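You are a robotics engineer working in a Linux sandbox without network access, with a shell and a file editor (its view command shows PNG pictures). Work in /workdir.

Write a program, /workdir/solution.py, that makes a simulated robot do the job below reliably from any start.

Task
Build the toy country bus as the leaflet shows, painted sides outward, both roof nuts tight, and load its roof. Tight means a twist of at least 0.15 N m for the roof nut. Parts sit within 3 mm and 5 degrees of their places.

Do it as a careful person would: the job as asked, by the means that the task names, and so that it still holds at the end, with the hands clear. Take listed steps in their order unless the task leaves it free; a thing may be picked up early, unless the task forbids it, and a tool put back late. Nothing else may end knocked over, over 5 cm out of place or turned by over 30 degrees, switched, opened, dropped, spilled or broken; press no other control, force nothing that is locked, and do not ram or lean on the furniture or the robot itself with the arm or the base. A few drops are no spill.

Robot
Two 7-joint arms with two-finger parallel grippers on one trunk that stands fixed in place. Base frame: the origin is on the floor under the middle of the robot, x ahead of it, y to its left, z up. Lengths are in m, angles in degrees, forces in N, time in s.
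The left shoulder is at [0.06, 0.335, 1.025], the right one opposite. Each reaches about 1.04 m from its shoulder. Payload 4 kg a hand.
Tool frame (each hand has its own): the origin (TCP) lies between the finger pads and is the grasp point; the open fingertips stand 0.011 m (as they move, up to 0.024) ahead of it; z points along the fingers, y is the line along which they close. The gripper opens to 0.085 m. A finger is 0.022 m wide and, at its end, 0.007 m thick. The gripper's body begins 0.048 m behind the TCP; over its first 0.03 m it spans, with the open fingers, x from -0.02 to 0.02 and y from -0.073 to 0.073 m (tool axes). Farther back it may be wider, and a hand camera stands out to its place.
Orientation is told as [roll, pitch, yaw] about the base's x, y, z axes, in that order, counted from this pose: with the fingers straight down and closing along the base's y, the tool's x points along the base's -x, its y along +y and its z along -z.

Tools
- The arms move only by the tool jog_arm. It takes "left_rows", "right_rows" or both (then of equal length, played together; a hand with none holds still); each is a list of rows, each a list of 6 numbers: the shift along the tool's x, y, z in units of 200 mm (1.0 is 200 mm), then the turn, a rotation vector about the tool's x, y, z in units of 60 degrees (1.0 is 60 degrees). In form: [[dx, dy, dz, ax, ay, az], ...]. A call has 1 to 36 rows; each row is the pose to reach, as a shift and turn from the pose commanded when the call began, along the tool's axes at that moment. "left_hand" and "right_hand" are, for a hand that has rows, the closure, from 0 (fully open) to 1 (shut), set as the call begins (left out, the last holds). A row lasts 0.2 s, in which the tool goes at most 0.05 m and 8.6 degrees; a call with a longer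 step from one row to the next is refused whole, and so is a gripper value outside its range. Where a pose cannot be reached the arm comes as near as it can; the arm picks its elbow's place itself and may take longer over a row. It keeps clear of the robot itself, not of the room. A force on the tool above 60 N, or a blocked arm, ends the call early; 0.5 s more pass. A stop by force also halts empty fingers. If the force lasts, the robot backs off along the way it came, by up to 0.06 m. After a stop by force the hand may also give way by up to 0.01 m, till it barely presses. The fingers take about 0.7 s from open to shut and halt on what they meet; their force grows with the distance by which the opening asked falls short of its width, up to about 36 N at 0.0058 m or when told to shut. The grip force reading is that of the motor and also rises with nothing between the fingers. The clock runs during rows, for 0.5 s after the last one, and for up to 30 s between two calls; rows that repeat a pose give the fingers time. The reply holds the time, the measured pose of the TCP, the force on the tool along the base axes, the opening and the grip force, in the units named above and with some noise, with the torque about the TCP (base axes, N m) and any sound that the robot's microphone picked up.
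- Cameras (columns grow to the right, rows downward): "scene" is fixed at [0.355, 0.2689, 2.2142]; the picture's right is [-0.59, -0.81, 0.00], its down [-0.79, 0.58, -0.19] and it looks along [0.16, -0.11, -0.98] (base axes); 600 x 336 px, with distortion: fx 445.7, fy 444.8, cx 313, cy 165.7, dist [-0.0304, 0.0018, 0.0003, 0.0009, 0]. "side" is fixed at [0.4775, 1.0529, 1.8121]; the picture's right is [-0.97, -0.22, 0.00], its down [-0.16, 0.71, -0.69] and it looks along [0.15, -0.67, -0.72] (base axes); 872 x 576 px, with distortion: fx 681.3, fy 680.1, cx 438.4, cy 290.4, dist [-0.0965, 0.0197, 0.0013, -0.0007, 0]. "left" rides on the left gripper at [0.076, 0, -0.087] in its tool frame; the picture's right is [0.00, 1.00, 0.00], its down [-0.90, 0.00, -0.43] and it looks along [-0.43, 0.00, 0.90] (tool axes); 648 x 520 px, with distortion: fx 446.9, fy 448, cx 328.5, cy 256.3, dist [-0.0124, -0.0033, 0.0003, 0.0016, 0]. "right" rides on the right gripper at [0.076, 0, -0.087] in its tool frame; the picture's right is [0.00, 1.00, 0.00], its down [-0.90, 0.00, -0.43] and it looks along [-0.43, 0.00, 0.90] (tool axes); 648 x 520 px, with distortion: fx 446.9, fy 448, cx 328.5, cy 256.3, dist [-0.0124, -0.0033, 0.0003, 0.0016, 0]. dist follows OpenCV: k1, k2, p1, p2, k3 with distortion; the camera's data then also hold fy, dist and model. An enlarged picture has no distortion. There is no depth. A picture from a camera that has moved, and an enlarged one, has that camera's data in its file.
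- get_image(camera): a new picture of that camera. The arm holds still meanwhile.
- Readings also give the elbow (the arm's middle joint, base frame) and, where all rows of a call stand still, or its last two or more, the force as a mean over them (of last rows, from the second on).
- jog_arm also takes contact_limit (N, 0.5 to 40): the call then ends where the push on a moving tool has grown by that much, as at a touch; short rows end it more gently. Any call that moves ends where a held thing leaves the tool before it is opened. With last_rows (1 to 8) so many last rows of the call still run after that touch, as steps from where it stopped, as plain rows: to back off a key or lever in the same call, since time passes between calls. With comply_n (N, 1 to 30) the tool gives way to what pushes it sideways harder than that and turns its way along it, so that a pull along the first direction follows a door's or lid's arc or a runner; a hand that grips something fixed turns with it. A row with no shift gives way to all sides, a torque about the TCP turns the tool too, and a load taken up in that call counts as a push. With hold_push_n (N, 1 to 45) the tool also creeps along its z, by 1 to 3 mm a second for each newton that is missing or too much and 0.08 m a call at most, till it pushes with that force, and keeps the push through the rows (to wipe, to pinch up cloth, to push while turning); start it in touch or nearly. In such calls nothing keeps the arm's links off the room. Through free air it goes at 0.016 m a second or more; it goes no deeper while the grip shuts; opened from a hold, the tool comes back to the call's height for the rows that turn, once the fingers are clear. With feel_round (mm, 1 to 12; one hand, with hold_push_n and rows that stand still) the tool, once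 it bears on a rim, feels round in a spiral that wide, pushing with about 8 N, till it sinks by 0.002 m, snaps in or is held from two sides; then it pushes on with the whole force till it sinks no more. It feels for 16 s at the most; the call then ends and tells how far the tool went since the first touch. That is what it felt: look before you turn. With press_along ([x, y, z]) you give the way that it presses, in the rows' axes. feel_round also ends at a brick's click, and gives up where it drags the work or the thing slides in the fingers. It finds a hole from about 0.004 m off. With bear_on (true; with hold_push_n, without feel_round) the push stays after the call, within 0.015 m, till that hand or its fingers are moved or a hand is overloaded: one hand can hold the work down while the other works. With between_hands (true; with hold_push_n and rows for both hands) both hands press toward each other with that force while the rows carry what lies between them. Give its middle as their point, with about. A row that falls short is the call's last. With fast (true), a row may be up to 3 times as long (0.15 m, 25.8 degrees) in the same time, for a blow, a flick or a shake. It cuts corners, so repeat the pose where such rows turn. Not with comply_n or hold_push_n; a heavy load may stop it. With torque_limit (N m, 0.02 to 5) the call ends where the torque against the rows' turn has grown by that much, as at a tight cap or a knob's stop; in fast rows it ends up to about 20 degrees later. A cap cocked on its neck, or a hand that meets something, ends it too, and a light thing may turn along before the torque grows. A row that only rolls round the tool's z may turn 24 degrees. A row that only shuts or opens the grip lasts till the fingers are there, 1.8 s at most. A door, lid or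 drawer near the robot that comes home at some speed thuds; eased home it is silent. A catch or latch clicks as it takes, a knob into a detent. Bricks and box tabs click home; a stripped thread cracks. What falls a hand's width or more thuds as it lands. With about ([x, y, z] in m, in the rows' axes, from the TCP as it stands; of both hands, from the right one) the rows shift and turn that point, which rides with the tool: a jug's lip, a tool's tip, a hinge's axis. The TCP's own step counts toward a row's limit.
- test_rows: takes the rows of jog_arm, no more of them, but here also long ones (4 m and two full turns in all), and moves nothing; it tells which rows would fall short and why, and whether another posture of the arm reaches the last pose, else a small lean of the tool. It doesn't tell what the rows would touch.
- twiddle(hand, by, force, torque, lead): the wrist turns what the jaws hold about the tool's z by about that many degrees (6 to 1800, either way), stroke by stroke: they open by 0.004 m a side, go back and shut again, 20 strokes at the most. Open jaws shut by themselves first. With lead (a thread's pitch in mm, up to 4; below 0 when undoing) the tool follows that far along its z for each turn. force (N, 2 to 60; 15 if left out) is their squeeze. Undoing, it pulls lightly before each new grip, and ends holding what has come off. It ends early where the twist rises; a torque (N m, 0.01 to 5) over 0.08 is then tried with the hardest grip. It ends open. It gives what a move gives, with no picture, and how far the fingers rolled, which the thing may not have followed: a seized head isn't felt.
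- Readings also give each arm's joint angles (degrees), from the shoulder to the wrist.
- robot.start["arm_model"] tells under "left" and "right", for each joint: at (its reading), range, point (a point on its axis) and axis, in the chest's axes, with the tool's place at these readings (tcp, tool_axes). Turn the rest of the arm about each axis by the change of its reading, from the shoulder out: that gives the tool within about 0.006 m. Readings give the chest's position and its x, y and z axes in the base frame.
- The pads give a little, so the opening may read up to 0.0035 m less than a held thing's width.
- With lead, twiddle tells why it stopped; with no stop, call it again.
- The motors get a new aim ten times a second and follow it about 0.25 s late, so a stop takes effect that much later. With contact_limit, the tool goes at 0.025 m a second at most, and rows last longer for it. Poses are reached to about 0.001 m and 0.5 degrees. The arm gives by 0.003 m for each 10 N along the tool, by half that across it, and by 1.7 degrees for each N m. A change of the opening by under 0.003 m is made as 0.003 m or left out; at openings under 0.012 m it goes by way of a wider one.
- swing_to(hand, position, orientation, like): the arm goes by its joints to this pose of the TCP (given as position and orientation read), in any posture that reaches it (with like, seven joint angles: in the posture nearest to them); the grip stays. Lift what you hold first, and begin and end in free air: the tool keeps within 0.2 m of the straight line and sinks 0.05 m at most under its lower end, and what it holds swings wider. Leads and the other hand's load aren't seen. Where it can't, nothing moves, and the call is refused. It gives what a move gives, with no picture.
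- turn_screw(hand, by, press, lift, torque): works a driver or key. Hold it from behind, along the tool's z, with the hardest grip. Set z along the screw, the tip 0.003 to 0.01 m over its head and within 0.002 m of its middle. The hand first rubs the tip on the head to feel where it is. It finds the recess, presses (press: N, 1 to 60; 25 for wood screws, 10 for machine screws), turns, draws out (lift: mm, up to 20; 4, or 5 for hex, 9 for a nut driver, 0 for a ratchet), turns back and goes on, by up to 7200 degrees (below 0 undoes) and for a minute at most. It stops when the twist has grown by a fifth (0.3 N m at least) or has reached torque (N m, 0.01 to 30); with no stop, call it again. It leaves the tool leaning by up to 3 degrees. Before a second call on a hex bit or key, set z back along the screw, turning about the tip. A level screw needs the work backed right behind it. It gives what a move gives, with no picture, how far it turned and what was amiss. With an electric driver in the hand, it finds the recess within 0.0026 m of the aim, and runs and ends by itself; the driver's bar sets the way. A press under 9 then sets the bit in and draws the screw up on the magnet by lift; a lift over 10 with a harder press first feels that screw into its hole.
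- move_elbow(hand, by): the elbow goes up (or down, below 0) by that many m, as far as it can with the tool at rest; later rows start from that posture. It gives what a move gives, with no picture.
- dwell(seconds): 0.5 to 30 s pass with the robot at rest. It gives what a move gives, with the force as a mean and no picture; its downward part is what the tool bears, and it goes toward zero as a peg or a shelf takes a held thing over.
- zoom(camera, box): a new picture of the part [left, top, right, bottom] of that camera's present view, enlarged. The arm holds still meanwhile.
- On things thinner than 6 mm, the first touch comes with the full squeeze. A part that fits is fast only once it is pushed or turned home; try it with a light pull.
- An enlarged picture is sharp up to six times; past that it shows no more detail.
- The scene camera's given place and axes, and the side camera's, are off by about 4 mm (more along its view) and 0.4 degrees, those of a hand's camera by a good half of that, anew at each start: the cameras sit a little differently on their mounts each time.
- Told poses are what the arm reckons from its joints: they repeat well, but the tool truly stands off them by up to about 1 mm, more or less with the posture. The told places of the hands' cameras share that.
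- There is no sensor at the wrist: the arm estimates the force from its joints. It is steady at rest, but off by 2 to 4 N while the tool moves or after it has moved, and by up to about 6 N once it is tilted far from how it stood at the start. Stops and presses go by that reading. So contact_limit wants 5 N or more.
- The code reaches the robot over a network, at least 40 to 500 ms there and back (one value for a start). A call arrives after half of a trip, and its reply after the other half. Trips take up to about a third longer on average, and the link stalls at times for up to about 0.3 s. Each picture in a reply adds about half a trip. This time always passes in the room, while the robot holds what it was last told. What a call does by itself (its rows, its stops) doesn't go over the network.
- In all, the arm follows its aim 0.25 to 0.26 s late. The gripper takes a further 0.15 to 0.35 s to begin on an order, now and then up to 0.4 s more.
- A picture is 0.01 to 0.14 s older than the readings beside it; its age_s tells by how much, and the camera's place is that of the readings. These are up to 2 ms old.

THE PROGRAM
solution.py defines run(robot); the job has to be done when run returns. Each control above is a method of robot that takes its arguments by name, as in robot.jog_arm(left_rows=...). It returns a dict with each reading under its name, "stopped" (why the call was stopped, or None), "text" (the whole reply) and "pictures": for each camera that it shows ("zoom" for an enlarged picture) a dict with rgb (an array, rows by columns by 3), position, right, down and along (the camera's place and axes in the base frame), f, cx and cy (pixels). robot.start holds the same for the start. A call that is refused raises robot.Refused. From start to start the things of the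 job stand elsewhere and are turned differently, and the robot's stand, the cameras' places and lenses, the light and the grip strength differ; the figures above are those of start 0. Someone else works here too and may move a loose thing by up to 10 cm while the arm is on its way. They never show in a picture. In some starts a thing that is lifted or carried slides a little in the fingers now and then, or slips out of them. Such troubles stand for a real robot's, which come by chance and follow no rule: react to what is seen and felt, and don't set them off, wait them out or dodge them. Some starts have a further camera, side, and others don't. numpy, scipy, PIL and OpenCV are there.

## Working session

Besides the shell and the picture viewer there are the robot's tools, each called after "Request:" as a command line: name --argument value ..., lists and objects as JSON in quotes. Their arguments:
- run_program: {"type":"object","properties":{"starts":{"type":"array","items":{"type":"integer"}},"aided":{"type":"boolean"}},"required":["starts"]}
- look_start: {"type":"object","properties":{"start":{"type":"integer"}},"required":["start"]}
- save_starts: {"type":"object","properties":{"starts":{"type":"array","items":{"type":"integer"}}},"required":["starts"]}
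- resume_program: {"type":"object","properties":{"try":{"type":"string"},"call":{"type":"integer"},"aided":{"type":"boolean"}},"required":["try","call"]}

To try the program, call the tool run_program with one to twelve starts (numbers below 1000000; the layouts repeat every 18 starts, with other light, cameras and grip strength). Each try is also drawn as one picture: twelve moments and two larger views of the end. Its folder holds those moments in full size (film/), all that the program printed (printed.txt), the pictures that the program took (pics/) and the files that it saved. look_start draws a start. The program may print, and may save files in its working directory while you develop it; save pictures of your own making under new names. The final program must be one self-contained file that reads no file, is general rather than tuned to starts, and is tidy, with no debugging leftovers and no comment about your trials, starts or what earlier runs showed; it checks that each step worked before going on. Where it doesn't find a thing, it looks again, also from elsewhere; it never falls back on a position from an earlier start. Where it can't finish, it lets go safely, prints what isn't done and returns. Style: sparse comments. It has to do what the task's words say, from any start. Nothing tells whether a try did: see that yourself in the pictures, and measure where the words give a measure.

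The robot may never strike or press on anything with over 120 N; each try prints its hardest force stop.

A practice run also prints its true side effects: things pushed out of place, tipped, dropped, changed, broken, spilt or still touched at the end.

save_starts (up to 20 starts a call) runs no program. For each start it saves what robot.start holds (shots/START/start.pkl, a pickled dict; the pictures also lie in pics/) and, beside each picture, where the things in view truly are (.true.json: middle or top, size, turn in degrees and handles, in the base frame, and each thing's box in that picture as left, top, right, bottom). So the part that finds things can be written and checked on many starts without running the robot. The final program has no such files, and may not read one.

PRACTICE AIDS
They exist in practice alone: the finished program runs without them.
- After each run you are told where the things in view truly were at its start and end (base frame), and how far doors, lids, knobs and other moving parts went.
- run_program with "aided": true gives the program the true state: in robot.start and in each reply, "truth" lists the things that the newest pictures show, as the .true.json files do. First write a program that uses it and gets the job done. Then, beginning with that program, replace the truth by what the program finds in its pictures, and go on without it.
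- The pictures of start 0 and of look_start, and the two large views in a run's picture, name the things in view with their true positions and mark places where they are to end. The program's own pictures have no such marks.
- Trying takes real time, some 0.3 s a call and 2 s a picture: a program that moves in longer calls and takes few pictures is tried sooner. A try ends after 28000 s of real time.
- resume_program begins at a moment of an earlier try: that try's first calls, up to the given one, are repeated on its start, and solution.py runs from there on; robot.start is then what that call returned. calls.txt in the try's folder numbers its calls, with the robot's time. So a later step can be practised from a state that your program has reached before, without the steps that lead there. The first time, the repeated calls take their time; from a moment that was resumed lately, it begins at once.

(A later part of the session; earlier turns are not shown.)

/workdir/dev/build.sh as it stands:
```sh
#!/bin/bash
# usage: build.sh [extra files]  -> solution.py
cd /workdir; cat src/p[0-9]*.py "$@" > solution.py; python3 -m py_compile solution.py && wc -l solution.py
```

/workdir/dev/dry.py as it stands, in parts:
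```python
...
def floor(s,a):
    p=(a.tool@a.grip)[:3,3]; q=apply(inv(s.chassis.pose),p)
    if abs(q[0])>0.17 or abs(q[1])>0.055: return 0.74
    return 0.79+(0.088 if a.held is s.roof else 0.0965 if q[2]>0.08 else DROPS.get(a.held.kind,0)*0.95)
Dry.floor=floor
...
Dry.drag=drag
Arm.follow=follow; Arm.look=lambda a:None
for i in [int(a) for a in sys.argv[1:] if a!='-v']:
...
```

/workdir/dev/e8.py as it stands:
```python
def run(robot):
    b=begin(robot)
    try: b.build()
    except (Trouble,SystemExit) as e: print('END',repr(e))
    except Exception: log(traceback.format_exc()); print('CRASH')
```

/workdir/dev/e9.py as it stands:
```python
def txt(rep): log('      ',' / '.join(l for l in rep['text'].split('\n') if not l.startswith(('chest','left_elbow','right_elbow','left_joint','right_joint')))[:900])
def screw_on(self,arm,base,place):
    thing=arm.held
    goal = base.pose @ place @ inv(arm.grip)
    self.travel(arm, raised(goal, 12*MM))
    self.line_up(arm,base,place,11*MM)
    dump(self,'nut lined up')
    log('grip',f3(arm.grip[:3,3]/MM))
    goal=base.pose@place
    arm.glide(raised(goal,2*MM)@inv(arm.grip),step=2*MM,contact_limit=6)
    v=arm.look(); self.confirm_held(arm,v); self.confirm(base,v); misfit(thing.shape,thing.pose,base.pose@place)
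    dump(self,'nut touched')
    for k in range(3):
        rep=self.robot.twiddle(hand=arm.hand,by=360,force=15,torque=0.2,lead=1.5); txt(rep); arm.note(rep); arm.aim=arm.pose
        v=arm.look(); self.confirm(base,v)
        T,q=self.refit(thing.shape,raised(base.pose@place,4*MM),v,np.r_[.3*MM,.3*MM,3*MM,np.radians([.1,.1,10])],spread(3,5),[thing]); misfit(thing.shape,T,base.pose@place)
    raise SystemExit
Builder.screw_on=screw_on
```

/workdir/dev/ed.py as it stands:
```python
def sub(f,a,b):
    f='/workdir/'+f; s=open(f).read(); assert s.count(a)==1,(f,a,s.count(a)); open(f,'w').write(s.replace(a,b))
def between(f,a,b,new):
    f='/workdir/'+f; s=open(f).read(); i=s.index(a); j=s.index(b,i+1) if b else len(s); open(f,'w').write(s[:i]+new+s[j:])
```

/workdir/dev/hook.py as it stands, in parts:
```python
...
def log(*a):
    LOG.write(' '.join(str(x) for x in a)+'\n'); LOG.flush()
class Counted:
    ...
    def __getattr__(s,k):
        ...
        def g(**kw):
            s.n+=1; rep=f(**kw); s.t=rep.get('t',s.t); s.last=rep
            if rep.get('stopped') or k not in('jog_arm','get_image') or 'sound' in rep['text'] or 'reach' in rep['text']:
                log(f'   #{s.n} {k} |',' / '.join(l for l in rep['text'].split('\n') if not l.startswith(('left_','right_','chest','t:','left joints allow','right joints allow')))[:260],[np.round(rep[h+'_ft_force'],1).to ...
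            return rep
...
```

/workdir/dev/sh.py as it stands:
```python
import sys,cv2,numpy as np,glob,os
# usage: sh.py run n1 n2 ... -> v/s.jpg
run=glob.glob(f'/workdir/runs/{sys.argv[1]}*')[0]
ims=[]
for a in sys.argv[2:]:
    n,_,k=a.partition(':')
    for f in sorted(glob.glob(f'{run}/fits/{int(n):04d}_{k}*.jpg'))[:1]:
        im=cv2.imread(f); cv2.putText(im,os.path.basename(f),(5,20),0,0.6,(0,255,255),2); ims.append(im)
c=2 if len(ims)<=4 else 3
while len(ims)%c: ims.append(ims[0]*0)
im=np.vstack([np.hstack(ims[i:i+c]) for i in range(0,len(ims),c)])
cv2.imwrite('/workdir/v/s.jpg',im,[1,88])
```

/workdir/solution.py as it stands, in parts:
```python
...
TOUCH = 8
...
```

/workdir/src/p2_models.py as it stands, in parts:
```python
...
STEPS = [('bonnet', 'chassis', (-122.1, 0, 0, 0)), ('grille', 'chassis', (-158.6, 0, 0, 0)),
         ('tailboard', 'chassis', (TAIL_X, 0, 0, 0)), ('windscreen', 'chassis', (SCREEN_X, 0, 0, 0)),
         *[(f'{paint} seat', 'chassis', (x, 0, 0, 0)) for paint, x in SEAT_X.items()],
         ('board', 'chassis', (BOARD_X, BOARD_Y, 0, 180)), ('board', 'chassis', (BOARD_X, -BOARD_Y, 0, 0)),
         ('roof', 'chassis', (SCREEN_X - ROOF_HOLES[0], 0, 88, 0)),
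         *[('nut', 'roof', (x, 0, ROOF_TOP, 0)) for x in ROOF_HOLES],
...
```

```bash
cd /workdir/dev; export OMP_NUM_THREADS=1 OPENBLAS_NUM_THREADS=1; sed 's/^Arm.follow=follow;/_m=misfit\ndef misfit(sh,*a):\n    r=_m(sh,*a)\n    if sh is SHAPES["board"]: print("mis",sys._getframe(1).f_code.co_name,np.round(np.array(r)\/MM,1))\n    return r\nArm.follow=follow;/' dry.py > dry2.py; python3 dry2.py -v 1 | grep -B8 -A6 '!' | cut -c1-170 | head -24; rm dry2.py
```

```text
   bonnet m3.4 left w56 o68 at (0 0 31) yaw 274>277 lean (-5 -0) ease 38 81 (729 187)>(682 187)
   green seat m2.1 left w74 o82 at (5 0 38) yaw 97>97 lean (0 -0) ease 49 41 (581 -85)>(691 111)
   orange seat m3.7 right w8 o20 at (9 -2 49) yaw 180>187 lean (0 -15) ease 155 37 (613 -239)>(697 69)
   purple seat m3.8 right w8 o20 at (9 -2 56) yaw 166>187 lean (-2 -10) ease 197 29 (610 -174)>(702 27)
   teal seat m-0.1 right w74 o85 at (0 0 38) yaw 250>277 lean (5 -2) ease 192 1 (590 -292)>(707 -14)
   sack m3.9 right w34 o46 at (0 0 30) yaw 100>97 lean (0 -0) ease 60 139 (701 -170)>(602 -280)
   orange seat m3.8 left w8 o20 at (9 0 48) yaw 187>180 lean (1 -5) ease 40 66 (697 69)>(615 -27)
   board m0.8 left w12 o24 at (-5 0 39) yaw 274>90 lean (5 0) ease 143 12 (554 416)>(660 -49)
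   ! board: touches windscreen in move<insert<install at (8 47 13)
   board m1.4 left w12 o24 at (5 0 39) yaw 94>90 lean (0 -0) ease 117 70 (626 440)>(570 -49)
   roof m3.7 left w6 o18 at (-0 -53 36) yaw 108>90 lean (0 -0) ease 48 60 (780 429)>(615 -42)
   nut m1.5 right w25 o37 at (-2 0 29) yaw 183>90 lean (1 -15) ease 12 103 (853 -288)>(674 -328)
   nut m1.9 right w25 o37 at (0 0 26) yaw 270>270 lean (0 -0) ease 108 13 (674 -328)>(615 55)
   nut m1.9 right w25 o37 at (0 0 27) yaw 143>270 lean (-0 -0) ease 14 101 (767 -282)>(615 -152)
   ladder m3.1 right w38 o50 at (8 0 95) yaw 297>270 lean (9 5) ease 24 109 (593 -379)>(641 -186)
```

```bash
cd /workdir/dev; export OMP_NUM_THREADS=1 OPENBLAS_NUM_THREADS=1; sed 's/^Arm.follow=follow;/import lib; _m=misfit\ndef mf(sh,*a):\n    r=_m(sh,*a)\n    if sh is SHAPES["board"]: print("mis",sys._getframe(1).f_code.co_name,np.round(np.array(r)\/MM,1))\n    return r\nlib.misfit=mf\nArm.follow=follow;/' dry.py > dry2.py; python3 dry2.py -v 1 | grep -B14 -A6 '!' | cut -c1-170 | head -24; rm dry2.py
```

```text
   bonnet m3.4 left w56 o68 at (0 0 31) yaw 274>277 lean (-5 -0) ease 38 81 (729 187)>(682 187)
   green seat m2.1 left w74 o82 at (5 0 38) yaw 97>97 lean (0 -0) ease 49 41 (581 -85)>(691 111)
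   orange seat m3.7 right w8 o20 at (9 -2 49) yaw 180>187 lean (0 -15) ease 155 37 (613 -239)>(697 69)
   purple seat m3.8 right w8 o20 at (9 -2 56) yaw 166>187 lean (-2 -10) ease 197 29 (610 -174)>(702 27)
   teal seat m-0.1 right w74 o85 at (0 0 38) yaw 250>277 lean (5 -2) ease 192 1 (590 -292)>(707 -14)
   sack m3.9 right w34 o46 at (0 0 30) yaw 100>97 lean (0 -0) ease 60 139 (701 -170)>(602 -280)
   orange seat m3.8 left w8 o20 at (9 0 48) yaw 187>180 lean (1 -5) ease 40 66 (697 69)>(615 -27)
   board m0.8 left w12 o24 at (-5 0 39) yaw 274>90 lean (5 0) ease 143 12 (554 416)>(660 -49)
mis take [0. 0.]
mis line_up [89.7  0.8]
mis line_up [102.7   4.7]
mis line_up [102.7   4.7]
mis line_up [102.7   4.7]
mis insert [96.7  4.3]
   ! board: touches windscreen in move<insert<install at (8 47 13)
mis line_up [12.   4.3]
mis line_up [12.  0.]
mis insert [6.4 0. ]
mis check [0. 0.]
   board m1.4 left w12 o24 at (5 0 39) yaw 94>90 lean (0 -0) ease 117 70 (626 440)>(570 -49)
mis take [0. 0.]
```

```bash
cd /workdir/dev; python3 - <<'E'
from ed import *
sub('dev/dry.py',"0.0965 if q[2]>0.08 else","0.0965 if (a.held.kind,'roof') in [x[:2] for x in STEPS] else")
E
cd ..; dev/build.sh dev/hook.py dev/e9.py dev/e8.py
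```

```text
1529 solution.py
```

Request:
run_program --starts '[0,4,8,31]'

```text
start 0: the program ran to its end; ended at 518 s after 333 calls; force stops 0; side effects: none; picture: runs/014_start0/film.png
truly, at the start (base frame, m): bus chassis middle [0.777, 0.073, 0.769], turned -92.0 degrees; radiator grille middle [0.589, 0.514, 0.761], turned -86.0 degrees; bus bonnet middle [0.646, 0.225, 0.76], turned -118.0 degrees; windscreen frame middle [0.598, 0.46, 0.792], turned -77.0 degrees; bus tailboard middle [0.593, 0.385, 0.792], turned -94.0 degrees; green bus seat middle [0.627, -0.077, 0.765], turned -86.0 degrees; orange bus seat middle [0.586, -0.228, 0.765], turned -84.0 degrees; purple bus seat middle [0.614, -0.153, 0.765], turned -116.0 degrees; teal bus seat middle [0.581, -0.297, 0.765], turned -73.0 degrees; bus side board middle [0.578, 0.141, 0.751], turned -91.0 degrees; bus side board middle [0.614, 0.07, 0.751], turned -89.0 degrees; bus roof middle [0.772, 0.416, 0.751], turned -99.0 degrees; roof crest middle [0.586, 0.32, 0.751], turned -56.0 degrees; bus ladder middle [0.569, -0.371, 0.792], turned -86.0 degrees; toy coffee sack middle [0.696, -0.144, 0.755], turned -81.0 degrees; toy orange load middle [0.671, -0.236, 0.754], turned -100.0 degrees
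truly, at the end (base frame, m): bus chassis middle [0.62, -0.027, 0.769], turned -90.0 degrees; radiator grille middle [0.619, 0.138, 0.811], turned -90.0 degrees; bus bonnet middle [0.619, 0.096, 0.81], turned -91.0 degrees; windscreen frame middle [0.619, 0.057, 0.842], turned -90.0 degrees; bus tailboard middle [0.621, -0.149, 0.842], turned -89.0 degrees; green bus seat middle [0.62, 0.019, 0.815], turned -89.0 degrees; orange bus seat middle [0.619, -0.023, 0.815], turned -90.0 degrees; purple bus seat middle [0.62, -0.065, 0.815], turned -90.0 degrees; teal bus seat middle [0.621, -0.107, 0.815], turned -90.0 degrees; bus side board middle [0.602, 0.484, 0.746], turned -75.0 degrees; bus side board middle [0.665, -0.045, 0.801], turned 90.0 degrees; bus roof middle [0.772, 0.416, 0.751], turned -99.0 degrees; roof crest middle [0.586, 0.32, 0.751], turned -56.0 degrees; bus ladder middle [0.569, -0.371, 0.792], turned -86.0 degrees; toy coffee sack middle [0.58, -0.28, 0.755], turned -68.0 degrees; toy orange load middle [0.671, -0.236, 0.754], turned -100.0 degrees
END Trouble('a step failed again and again')

start 4: the program ran to its end; ended at 748 s after 368 calls; force stops 0; side effects: none; picture: runs/014_start4/film.png
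truly, at the start (base frame, m): bus chassis middle [0.731, 0.081, 0.769], turned -88.0 degrees; radiator grille middle [0.643, 0.557, 0.761], turned -103.0 degrees; bus bonnet middle [0.595, 0.199, 0.76], turned -92.0 degrees; windscreen frame middle [0.594, 0.445, 0.792], turned -107.0 degrees; bus tailboard middle [0.602, 0.391, 0.792], turned -85.0 degrees; green bus seat middle [0.581, -0.082, 0.765], turned -67.0 degrees; orange bus seat middle [0.614, -0.218, 0.765], turned -110.0 degrees; purple bus seat middle [0.582, -0.137, 0.765], turned -89.0 degrees; teal bus seat middle [0.576, -0.296, 0.765], turned -97.0 degrees; bus side board middle [0.575, 0.06, 0.751], turned -90.0 degrees; bus side board middle [0.613, 0.06, 0.751], turned -84.0 degrees; bus roof middle [0.809, 0.429, 0.751], turned -103.0 degrees; roof crest middle [0.599, 0.261, 0.751], turned -93.0 degrees; bus ladder middle [0.587, -0.358, 0.792], turned -124.0 degrees; toy coffee sack middle [0.68, -0.135, 0.755], turned -99.0 degrees; toy orange load middle [0.715, -0.209, 0.754], turned -95.0 degrees
truly, at the end (base frame, m): bus chassis middle [0.618, -0.025, 0.769], turned -90.0 degrees; radiator grille middle [0.619, 0.139, 0.811], turned -91.0 degrees; bus bonnet middle [0.619, 0.098, 0.81], turned -92.0 degrees; windscreen frame middle [0.619, 0.058, 0.842], turned -91.0 degrees; bus tailboard middle [0.618, -0.147, 0.842], turned -90.0 degrees; green bus seat middle [0.619, 0.021, 0.815], turned -90.0 degrees; orange bus seat middle [0.618, -0.021, 0.815], turned -90.0 degrees; purple bus seat middle [0.619, -0.063, 0.815], turned -90.0 degrees; teal bus seat middle [0.618, -0.104, 0.815], turned -90.0 degrees; bus side board middle [0.663, -0.044, 0.801], turned 90.0 degrees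; bus side board middle [0.574, -0.043, 0.801], turned -90.0 degrees; bus roof middle [0.619, -0.036, 0.889], turned -90.0 degrees; roof crest middle [0.599, 0.261, 0.751], turned -93.0 degrees; bus ladder middle [0.587, -0.358, 0.792], turned -124.0 degrees; toy coffee sack middle [0.615, -0.268, 0.755], turned -98.0 degrees; toy orange load middle [0.715, -0.209, 0.754], turned -95.0 degrees
END SystemExit()

start 8: the program ran to its end; ended at 791 s after 440 calls; force stops 0; side effects: none; picture: runs/014_start8/film.png
truly, at the start (base frame, m): bus chassis middle [0.75, 0.08, 0.769], turned -95.0 degrees; radiator grille middle [0.667, 0.502, 0.761], turned -108.0 degrees; bus bonnet middle [0.609, 0.213, 0.76], turned -96.0 degrees; windscreen frame middle [0.654, 0.433, 0.792], turned -106.0 degrees; bus tailboard middle [0.675, 0.364, 0.792], turned -89.0 degrees; green bus seat middle [0.578, -0.1, 0.765], turned -83.0 degrees; orange bus seat middle [0.606, -0.225, 0.765], turned -81.0 degrees; purple bus seat middle [0.627, -0.167, 0.765], turned -92.0 degrees; teal bus seat middle [0.577, -0.284, 0.765], turned -94.0 degrees; bus side board middle [0.594, 0.04, 0.751], turned -90.0 degrees; bus side board middle [0.632, 0.067, 0.751], turned -93.0 degrees; bus roof middle [0.814, 0.412, 0.751], turned -84.0 degrees; roof crest middle [0.661, 0.285, 0.751], turned -99.0 degrees; bus ladder middle [0.585, -0.374, 0.792], turned -81.0 degrees; toy coffee sack middle [0.707, -0.154, 0.755], turned -92.0 degrees; toy orange load middle [0.703, -0.289, 0.754], turned -106.0 degrees
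truly, at the end (base frame, m): bus chassis middle [0.618, -0.028, 0.769], turned -90.0 degrees; radiator grille middle [0.617, 0.137, 0.811], turned -90.0 degrees; bus bonnet middle [0.617, 0.094, 0.81], turned -91.0 degrees; windscreen frame middle [0.618, 0.055, 0.842], turned -90.0 degrees; bus tailboard middle [0.619, -0.149, 0.842], turned -90.0 degrees; green bus seat middle [0.618, 0.019, 0.815], turned -90.0 degrees; orange bus seat middle [0.618, -0.024, 0.815], turned -90.0 degrees; purple bus seat middle [0.618, -0.065, 0.815], turned -90.0 degrees; teal bus seat middle [0.619, -0.108, 0.815], turned -89.0 degrees; bus side board middle [0.573, -0.046, 0.801], turned -90.0 degrees; bus side board middle [0.663, -0.046, 0.801], turned 90.0 degrees; bus roof middle [0.618, -0.039, 0.89], turned -89.0 degrees; roof crest middle [0.661, 0.285, 0.751], turned -99.0 degrees; bus ladder middle [0.585, -0.374, 0.792], turned -81.0 degrees; toy coffee sack middle [0.613, -0.281, 0.755], turned -83.0 degrees; toy orange load middle [0.703, -0.289, 0.754], turned -106.0 degrees
END SystemExit()

start 31: the program ran to its end; ended at 675 s after 390 calls; force stops 0; side effects: none; picture: runs/014_start31/film.png
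truly, at the start (base frame, m): bus chassis middle [0.779, 0.06, 0.769], turned -83.0 degrees; radiator grille middle [0.657, 0.516, 0.761], turned -87.0 degrees; bus bonnet middle [0.609, 0.212, 0.76], turned -91.0 degrees; windscreen frame middle [0.664, 0.454, 0.792], turned -69.0 degrees; bus tailboard middle [0.651, 0.355, 0.792], turned -69.0 degrees; green bus seat middle [0.584, -0.069, 0.765], turned -83.0 degrees; orange bus seat middle [0.612, -0.211, 0.765], turned -108.0 degrees; purple bus seat middle [0.59, -0.14, 0.765], turned -93.0 degrees; teal bus seat middle [0.579, -0.277, 0.765], turned -106.0 degrees; bus side board middle [0.55, 0.064, 0.751], turned -91.0 degrees; bus side board middle [0.668, 0.108, 0.751], turned -90.0 degrees; bus roof middle [0.83, 0.43, 0.751], turned -70.0 degrees; roof crest middle [0.611, 0.285, 0.751], turned -106.0 degrees; bus ladder middle [0.626, -0.339, 0.792], turned -113.0 degrees; toy coffee sack middle [0.655, -0.082, 0.755], turned -90.0 degrees; toy orange load middle [0.695, -0.229, 0.754], turned -82.0 degrees
truly, at the end (base frame, m): bus chassis middle [0.619, -0.025, 0.769], turned -90.0 degrees; radiator grille middle [0.619, 0.139, 0.811], turned -90.0 degrees; bus bonnet middle [0.619, 0.097, 0.81], turned -91.0 degrees; windscreen frame middle [0.618, 0.058, 0.842], turned -91.0 degrees; bus tailboard middle [0.619, -0.147, 0.842], turned -90.0 degrees; green bus seat middle [0.619, 0.021, 0.815], turned -90.0 degrees; orange bus seat middle [0.618, -0.021, 0.815], turned -90.0 degrees; purple bus seat middle [0.619, -0.063, 0.815], turned -90.0 degrees; teal bus seat middle [0.619, -0.105, 0.815], turned -90.0 degrees; bus side board middle [0.664, -0.043, 0.801], turned 90.0 degrees;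 bus side board middle [0.574, -0.043, 0.801], turned -90.0 degrees; bus roof middle [0.619, -0.037, 0.889], turned -90.0 degrees; roof crest middle [0.611, 0.285, 0.751], turned -106.0 degrees; bus ladder middle [0.626, -0.339, 0.792], turned -113.0 degrees; toy coffee sack middle [0.567, -0.268, 0.755], turned -70.0 degrees; toy orange load middle [0.695, -0.229, 0.754], turned -82.0 degrees
END SystemExit()
```

```bash
cd /workdir && python3 - <<'E'
s=open('dev/hook.py').read()
s=s.replace("""[:260],[np.round""","""[:260].replace('the force on the tool changed by as much as was asked; the commanded pose now lies on the row\\'s line, as far along as the tool got','TOUCH'),[np.round""")
open('dev/hook.py','w').write(s)
E
cat > dev/lg.sh <<'E'
#!/bin/bash
# lg.sh run_start [from-regex] [n]
f=$(ls -d /workdir/runs/$1*|head -1)/log.txt
sed -n "/${2:-== }/,\$p" $f | grep -v "^  search" | sed -E "s/jog_arm \| stopped in row [0-9]+ \((left|right) hand\): the force on the tool changed by as much as was asked.*got/TOUCH/; s/jog_arm \| stopped in row [0-9]+ \((left|right) hand\): TOUCH/TOUCH/; s/^ +/ /" | cut -c1-${W:-170} | head -${3:-60}
E
chmod +x dev/lg.sh; dev/lg.sh 014_start0 "== .* board" 50; grep -h PRINT runs/014_start{4,8,31}/log.txt
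```

```text
== #269 t418 cpu86 board
 #269 t418 take board m0.8 left w12 o24 at (-5.0 0.0 39.5) yaw 277>91 lean (5.0 0.6) ease 137 12 from (628.2 487.7) to (665.1 -44.2)
 #273 fit board q1.00 (-0.2 1.7 -0.1)(0.0 0.0 0.4)
 misfit take (-0.1 1.9)
 #277 gripped 11.8 (0.1 0.0 -0.3)(0.0 -0.1 0.0)
 #282 fit board held q0.97 (0.0 0.0 -1.2)(-0.2 0.0 0.0)
 #282 fit chassis q0.96 (0.4 0.1 -0.4)(0.1 0.1 -0.0)
 misfit line_up (89.3 2.4)
 #285 fit board held q0.97 (0.1 -0.0 -1.0)(-0.1 0.0 -0.0)
 #285 fit chassis q0.91 (-0.2 -0.3 -0.6)(0.4 0.3 0.1)
 misfit line_up (13.0 1.0)
 #288 fit board held q0.98 (-0.0 0.0 -0.3)(-0.3 -0.0 -0.0)
 #288 fit chassis q0.91 (0.3 -0.1 0.5)(0.1 -0.1 -0.1)
 misfit insert (3.6 0.4)
 #294 fit chassis q0.92 (0.1 -0.7 1.7)(-0.3 -0.2 0.0)
 #294 fit board q1.00 (0.2 1.1 0.1)(-0.2 0.0 0.0)
 misfit check (0.3 1.1)
== #294 t452 cpu88 board
 #294 t452 take board m1.4 left w12 o24 at (5.0 0.0 39.5) yaw 97>91 lean (0.0 -0.0) ease 110 66 from (567.3 476.2) to (575.7 -45.8)
 #298 fit board q1.00 (0.3 1.7 0.8)(0.0 0.0 -0.1)
 misfit take (0.8 1.8)
 #302 gripped 11.8 (-0.5 0.0 -0.0)(0.0 -0.3 0.0)
 #303 jog_arm | stopped in row 4 (left hand): the held thing left the tool; the commanded pose is now the measured one [[-0.1, -0.3, 2.3]]
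PRINT Trying again: the left arm was stopped: stopped in row 4 (left hand): the held thing left the tool; the commanded pose is now the measured one.
 #304 REFIND board
 mark not cream 0.59
 mark not cream 0.75
 refound (1003.1 -72.3 742.6) (0.0 -0.0 1.0) 166
PRINT Trying again: no way was found to move the board.
PRINT Trying again: no way was found to move the board.
PRINT Trying again: no way was found to move the board.
PRINT Trying again: no way was found to move the board.
PRINT END Trouble('a step failed again and again')
PRINT END SystemExit()
PRINT Trying again: the orange seat was not where it had been.
PRINT Trying again: the teal seat did not go onto its pegs.
PRINT Trying again: the teal seat has moved.
PRINT END SystemExit()
PRINT Trying again: the teal seat does not sit in its place.
PRINT END SystemExit()
```

```bash
cd /workdir && W=700 dev/lg.sh 014_start4 "== .* roof" 70
```

```text
== #323 t574 cpu89 roof
 #327 fit chassis q0.93 (0.6 0.6 -1.0)(0.2 -0.1 0.1)
 #327 t585 take roof m3.4 left w6 o18 at (-0.3 -52.6 36.5) yaw 77>90 lean (4.9 -1.0) ease 26 44 from (808.6 428.6) to (618.4 -36.7)
 #330 fit roof q0.95 (-0.2 -0.1 1.2)(-0.3 0.0 -0.0)
 misfit take (1.8 0.3)
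 #334 gripped 7.2 (0.1 0.0 -0.4)(0.0 0.2 0.0)
 #338 fit roof held q0.91 (-0.3 -0.1 -2.1)(0.4 0.5 -0.1)
 #338 fit chassis q0.84 (-0.3 -0.5 -0.1)(-0.0 0.0 0.3)
 misfit line_up (20.4 2.0)
 #340 fit roof held q0.92 (-0.0 -0.0 -0.1)(-0.0 0.0 -0.0)
 #340 fit chassis q0.89 (-0.0 0.2 0.2)(0.0 0.0 0.0)
 misfit line_up (19.2 0.5)
 #341 TOUCH [[1.2, 0.2, 1.4]]
 #342 fit roof held q0.92 (0.0 -0.1 0.5)(-0.3 -0.3 -0.1)
 #342 fit chassis q0.86 (0.0 0.2 0.2)(0.0 0.0 0.0)
 misfit insert (2.4 0.8)
 #344 fit roof held q0.90 (0.0 -0.2 0.3)(-0.1 -0.3 -0.2)
 #344 fit chassis q0.87 (-0.1 -0.2 0.2)(0.0 0.0 0.1)
 misfit insert (2.0 1.2)
 #347 fit chassis q0.89 (1.0 -0.4 0.1)(0.0 -0.0 -0.6)
 #347 fit roof q0.94 (-1.0 0.0 0.9)(-0.5 -0.2 0.4)
 misfit check (2.0 1.7)
== #347 t618 cpu91 nut
 #347 t618 take nut m1.6 right w25 o37 at (0.0 0.0 26.5) yaw 177>90 lean (0.0 -0.0) ease 35 5 from (748.4 -312.3) to (620.0 59.7)
 #351 fit nut q0.92 (-1.0 0.6 0.6)(-0.0 0.0 0.0)
 misfit take (0.6 1.2)
 #355 gripped 25.3 (0.2 0.0 -0.6)(0.0 0.1 0.0)
 #359 fit nut held q0.99 (-0.0 0.4 0.2)(-0.0 -0.0 -0.0)
 #359 fit roof q0.95 (-1.8 0.4 -0.1)(-0.0 -0.0 0.6)
 misfit line_up (12.7 1.8)
== #360 t645 cpu92 nut lined up
grip (-0.2 0.0 25.6)
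 #361 TOUCH [[0.7, 0.0, 0.8]]
 #362 fit nut held q0.98 (0.0 0.4 0.6)(0.2 0.0 -0.0)
 #362 fit roof q0.95 (-0.1 0.2 0.2)(-0.0 -0.1 0.1)
 misfit screw_on (6.8 0.3)
== #362 t647 cpu92 nut touched
 #363 twiddle | fingers rolled: 360.0 / strokes: 3 [[0.8, -0.4, 0.4]]
 t: 681.0 / left_position: [0.4186, 0.5491, 1.0311] / left_orientation: [-0.2, 14.8, 180.0] / left_ft_force: [-0.5, 0.5, -1.3] / left_mean force: [-0.44, 0.51, -1.25] / left_moment: [0.12, 0.05, -0.15] / left_gripper_width: 0.0115 / left_gripper_force: 0.1 / right_position: [0.6202, 0.0596, 0.9173] / right_orientation: [0.1, -0.7, 90.1] / right_ft_force: [0.8, -0.4, 0.4] / right_mean force: [0.38, -0.68, 0.7] / right_moment: [0.03, 0.28, 0.13] / right_gripper_width: 0.0371 / right_gripper_force: 0.1 / fingers rolled: 360.0 / strokes: 3
 #364 fit roof q0.95 (0.2 0.2 0.1)(-0.0 -0.0 -0.1)
 #364 fit nut q0.96 (0.4 0.1 2.0)(-0.0 0.0 4.0)
 misfit screw_on (6.0 0.8)
 #365 twiddle | fingers rolled: 360.0 / strokes: 3 [[0.4, -0.2, -0.9]]
 t: 713.9 / left_position: [0.4186, 0.5491, 1.0311] / left_orientation: [-0.2, 14.8, 180.0] / left_ft_force: [0.0, 0.3, -0.9] / left_mean force: [0.01, 0.3, -0.89] / left_moment: [0.15, 0.13, -0.16] / left_gripper_width: 0.0115 / left_gripper_force: 0.0 / right_position: [0.6203, 0.0603, 0.9167] / right_orientation: [-0.1, -0.5, 90.2] / right_ft_force: [0.4, -0.2, -0.9] / right_mean force: [0.2, -0.09, -0.9] / right_moment: [-0.02, 0.42, 0.16] / right_gripper_width: 0.0365 / right_gripper_force: 0.2 / fingers rolled: 360.0 / strokes: 3
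 #366 fit roof q0.96 (-0.4 -0.1 -0.3)(-0.0 -0.0 0.1)
 #366 fit nut q0.98 (0.7 0.0 0.8)(-0.0 0.0 5.1)
 misfit screw_on (4.8 1.2)
 #367 twiddle | fingers rolled: 360.0 / strokes: 3 [[0.7, -0.8, -1.0]]
 t: 747.3 / left_position: [0.4186, 0.5491, 1.0311] / left_orientation: [-0.2, 14.8, 180.0] / left_ft_force: [-0.1, 0.6, -0.7] / left_mean force: [-0.12, 0.52, -0.74] / left_moment: [0.11, 0.1, -0.15] / left_gripper_width: 0.0115 / left_gripper_force: 0.1 / right_position: [0.6192, 0.0601, 0.916] / right_orientation: [-0.4, -0.3, 90.3] / right_ft_force: [0.7, -0.8, -1.0] / right_mean force: [0.8, -0.79, -1.16] / right_moment: [0.2, 0.12, 0.09] / right_gripper_width: 0.0371 / right_gripper_force: 0.0 / fingers rolled: 360.0 / strokes: 3
 #368 fit roof q0.96 (0.6 0.1 0.2)(0.0 -0.0 -0.3)
 #368 fit nut q0.98 (0.3 0.0 -0.1)(-0.0 0.0 3.9)
 misfit screw_on (3.9 0.7)
PRINT END SystemExit()
```

```bash
cd /workdir && dev/lg.sh 014_start8 "== .* orange seat" 75 | grep -v "misfit take\|gripped" | awk '/== .* purple/{skip=1} /== .* teal/{skip=0} !skip' | head -52; echo; dev/lg.sh 014_start31 "== .* teal seat" 24| grep -v "misfit take"; sed -n '300,304p' runs/014_start0/calls.txt
```

```text
== #182 t311 cpu76 orange seat
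 #182 t311 take orange seat m3.7 right w8 o20 at (9.0 -2.5 49.5) yaw 189>187 lean (2.5 -14.8) ease 152 45 from (607.1 -226.4) to (687.3 69.6)
 #187 fit orange seat q0.28 (-15.1 16.5 0.2)(0.0 -0.0 -4.6)
 #187 REFIND orange seat
 refound (669.1 -210.7 739.2) (-0.0 0.0 1.0) -79
PRINT Trying again: the orange seat was not where it had been.
 #193 t336 take orange seat m3.7 right w8 o20 at (9.0 -2.5 49.6) yaw 191>187 lean (2.9 -14.7) ease 180 45 from (669.1 -210.7) to (687.3 69.6)
 #195 fit orange seat q0.94 (0.2 0.1 1.3)(0.0 0.0 -0.0)
 #203 fit orange seat held q0.86 (0.9 -0.0 -0.2)(-0.3 -0.1 0.0)
 #203 fit chassis q0.79 (0.8 -2.3 1.6)(-0.4 -0.1 0.1)
 misfit line_up (11.8 2.6)
 #205 fit orange seat held q0.86 (0.0 -0.1 0.0)(-0.1 -0.2 0.0)
 #205 fit chassis q0.80 (-0.2 0.2 -0.3)(-0.2 -0.0 0.1)
 misfit line_up (12.8 0.3)
 #206 TOUCH [[2.8, -0.4, 2.2]]
 #207 fit orange seat held q0.88 (-0.0 -0.1 0.1)(-0.1 0.0 0.0)
 #207 fit chassis q0.77 (0.0 0.2 -0.1)(-0.1 -0.0 -0.1)
 misfit insert (0.9 1.3)
 #210 fit chassis q0.80 (-0.1 -0.2 0.4)(0.2 0.1 0.1)
 #210 fit orange seat q0.95 (-0.8 0.1 -0.4)(-0.0 -0.3 0.1)
 misfit check (-0.3 0.7)
== #227 t386 cpu83 teal seat
 #227 t386 take teal seat m1.6 left w74 o85 at (9.9 0.0 43.5) yaw 266>277 lean (-29.9 2.0) ease 17 59 from (577.6 -285.7) to (698.6 -15.9)
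 #231 fit teal seat q0.83 (-0.5 1.3 1.1)(0.2 0.0 -0.2)
 #239 fit teal seat held q0.88 (-0.4 4.5 -0.0)(21.8 2.7 0.2)
 #239 fit chassis q0.82 (-1.2 1.5 -1.2)(0.2 0.2 0.3)
 misfit line_up (20.7 13.0)
 #242 fit teal seat held q0.94 (-0.1 -0.6 0.1)(0.0 -0.0 -0.1)
 #242 fit chassis q0.81 (0.0 -0.1 0.3)(0.1 0.1 -0.2)
 misfit line_up (16.8 0.5)
 #245 fit teal seat held q0.97 (-0.1 -0.4 0.0)(0.0 -0.0 -0.0)
 #245 fit chassis q0.81 (0.3 0.1 -0.0)(0.0 0.0 -0.1)
 misfit line_up (16.7 0.6)
 #248 fit teal seat held q0.95 (0.1 0.6 -0.0)(-0.1 0.0 0.0)
 #248 fit chassis q0.81 (-0.0 -0.1 -0.0)(0.0 0.0 0.1)
 misfit line_up (16.5 0.2)
 #251 TOUCH [[-1.4, -0.8, 5.2]]
 #252 fit teal seat held q0.93 (-0.0 0.1 0.0)(-0.0 0.0 -0.0)
 #252 fit chassis q0.81 (-0.1 0.1 0.1)(0.0 -0.0 0.1)
 misfit insert (14.8 1.0)
 #254 fit teal seat held q0.97 (0.1 0.0 0.0)(0.0 -0.0 0.0)
 #254 fit chassis q0.79 (-0.5 0.7 0.1)(0.1 0.0 -0.1)
 misfit line_up (14.2 0.8)
 #256 TOUCH [[-1.9, -0.8, 5.6]]
 #257 fit teal seat held q0.97 (-0.1 -0.3 -0.0)(0.0 -0.0 -0.1)
 #257 fit chassis q0.83 (0.4 -0.7 0.5)(0.1 0.1 0.1)
 misfit insert (14.4 0.6)
 #259 fit teal seat held q0.96 (0.2 0.2 0.0)(0.1 0.0 0.1)
 #259 fit chassis q0.82 (-0.1 0.1 0.0)(0.0 0.0 -0.0)
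 misfit line_up (14.2 2.2)
 #261 fit teal seat held q0.94 (-0.1 0.1 -0.0)(-0.1 -0.0 -0.0)
 #261 fit chassis q0.83 (-1.1 -1.5 0.4)(0.1 -0.0 0.4)

== #214 t324 cpu77 teal seat
 #214 t324 take teal seat m0.7 left w74 o85 at (10.0 0.0 38.5) yaw 254>290 lean (-33.6 9.8) ease 6 33 from (578.8 -276.7) to (743.5 15.2)
 #218 fit teal seat q0.94 (0.7 -1.7 0.6)(0.1 0.0 0.4)
 #222 gripped 73.9 (-0.1 0.0 -0.4)(0.0 -0.1 0.0)
 #226 fit teal seat held q0.93 (-0.1 0.0 -1.7)(0.3 0.5 -0.0)
 #226 fit chassis q0.81 (0.4 -0.1 0.0)(-0.1 0.1 -0.1)
 misfit line_up (13.0 0.5)
 #228 fit teal seat held q0.97 (1.4 -3.9 -0.6)(-11.6 -4.1 -0.0)
 #228 fit chassis q0.88 (0.4 0.0 -0.3)(-0.1 -0.2 0.0)
 misfit insert (1.2 9.7)
 #231 fit chassis q0.87 (-0.2 -0.6 -1.1)(-0.1 -0.2 0.3)
 #231 fit teal seat q0.98 (0.6 -1.7 -0.2)(-8.4 -3.1 -0.3)
 misfit check (1.8 5.9)
PRINT Trying again: the teal seat does not sit in its place.
 #231 t348 take teal seat m2.3 left w74 o85 at (12.4 0.0 38.4) yaw 109>110 lean (-28.3 -10.0) ease 59 29 from (746.5 9.1) to (744.6 14.4)
 #236 fit teal seat q0.78 (-1.4 4.3 -0.4)(0.0 0.0 0.2)
 #241 gripped 73.9 (0.7 0.0 -0.6)(0.0 -0.1 0.0)
 #245 fit teal seat held q0.85 (3.6 -9.1 13.9)(15.3 5.3 0.0)
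 #245 fit chassis q0.92 (-0.7 1.7 -0.7)(0.1 0.1 0.0)
 misfit line_up (31.9 5.1)
 #247 TOUCH [[0.6, 0.3, 2.3]]
 #249 fit teal seat held q0.77 (0.0 -0.2 0.0)(0.6 0.3 0.2)
300 460.8 s jog_arm
301 461.8 s jog_arm
302 463.1 s jog_arm
303 464.6 s jog_arm
304 465.4 s jog_arm
```

```bash
cd /workdir && python3 dev/sh.py 014_start31 218 226:teal 228:teal 231:teal 236 245:teal; cp v/s.jpg v/s1.jpg; python3 dev/sh.py 014_start8 231 239:teal 242:teal 252:teal; dev/lg.sh 014_start31 "#249 fit teal" 22
```

```text
 #249 fit teal seat held q0.77 (0.0 -0.2 0.0)(0.6 0.3 0.2)
 #249 fit chassis q0.94 (0.4 -0.2 0.1)(0.2 0.0 -0.0)
 misfit line_up (24.4 0.6)
 #251 TOUCH [[1.0, 1.4, 1.5]]
 #253 fit teal seat held q0.97 (-1.9 3.8 -17.7)(-7.2 -2.8 -0.0)
 #253 fit chassis q0.93 (-0.0 0.1 0.2)(0.0 0.0 -0.1)
 misfit line_up (8.9 1.1)
 #255 TOUCH [[0.7, 2.4, 0.3]]
 #256 fit teal seat held q0.98 (0.0 -0.0 -0.0)(-0.1 -0.1 0.1)
 #256 fit chassis q0.91 (-0.2 -0.0 -0.0)(-0.2 -0.0 0.0)
 misfit insert (-0.2 0.4)
 #259 fit chassis q0.92 (0.1 0.0 0.1)(0.0 0.1 0.0)
 #259 fit teal seat q0.99 (0.5 0.2 -0.5)(-0.2 -0.1 0.3)
 misfit check (-0.5 0.6)
 #259 t382 take sack m3.9 right w34 o46 at (0.0 0.0 36.5) yaw 270>290 lean (-0.0 0.0) ease 75 99 from (655.2 -82.1) to (566.2 -267.2)
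 #264 fit sack q0.87 (0.0 -0.1 -0.4)(-0.0 -0.0 -0.3)
 misfit take (-0.4 0.2)
 #268 gripped 34.0 (0.1 0.0 0.2)(0.0 0.1 0.0)
 #271 fit sack held q0.86 (0.2 -0.2 -0.4)(-0.3 -0.3 -0.1)
 #273 TOUCH [[0.0, -1.2, -0.1]]
 #274 t407 take churn m3.6 right w27 o39 at (0.0 0.0 26.5) yaw 156>50 lean (0.0 -0.1) ease 22 40 from (737.2 -146.8) to (650.0 -423.3)
 #277 fit churn q0.88 (1.0 -0.1 1.0)(0.0 0.0 -0.2)
```

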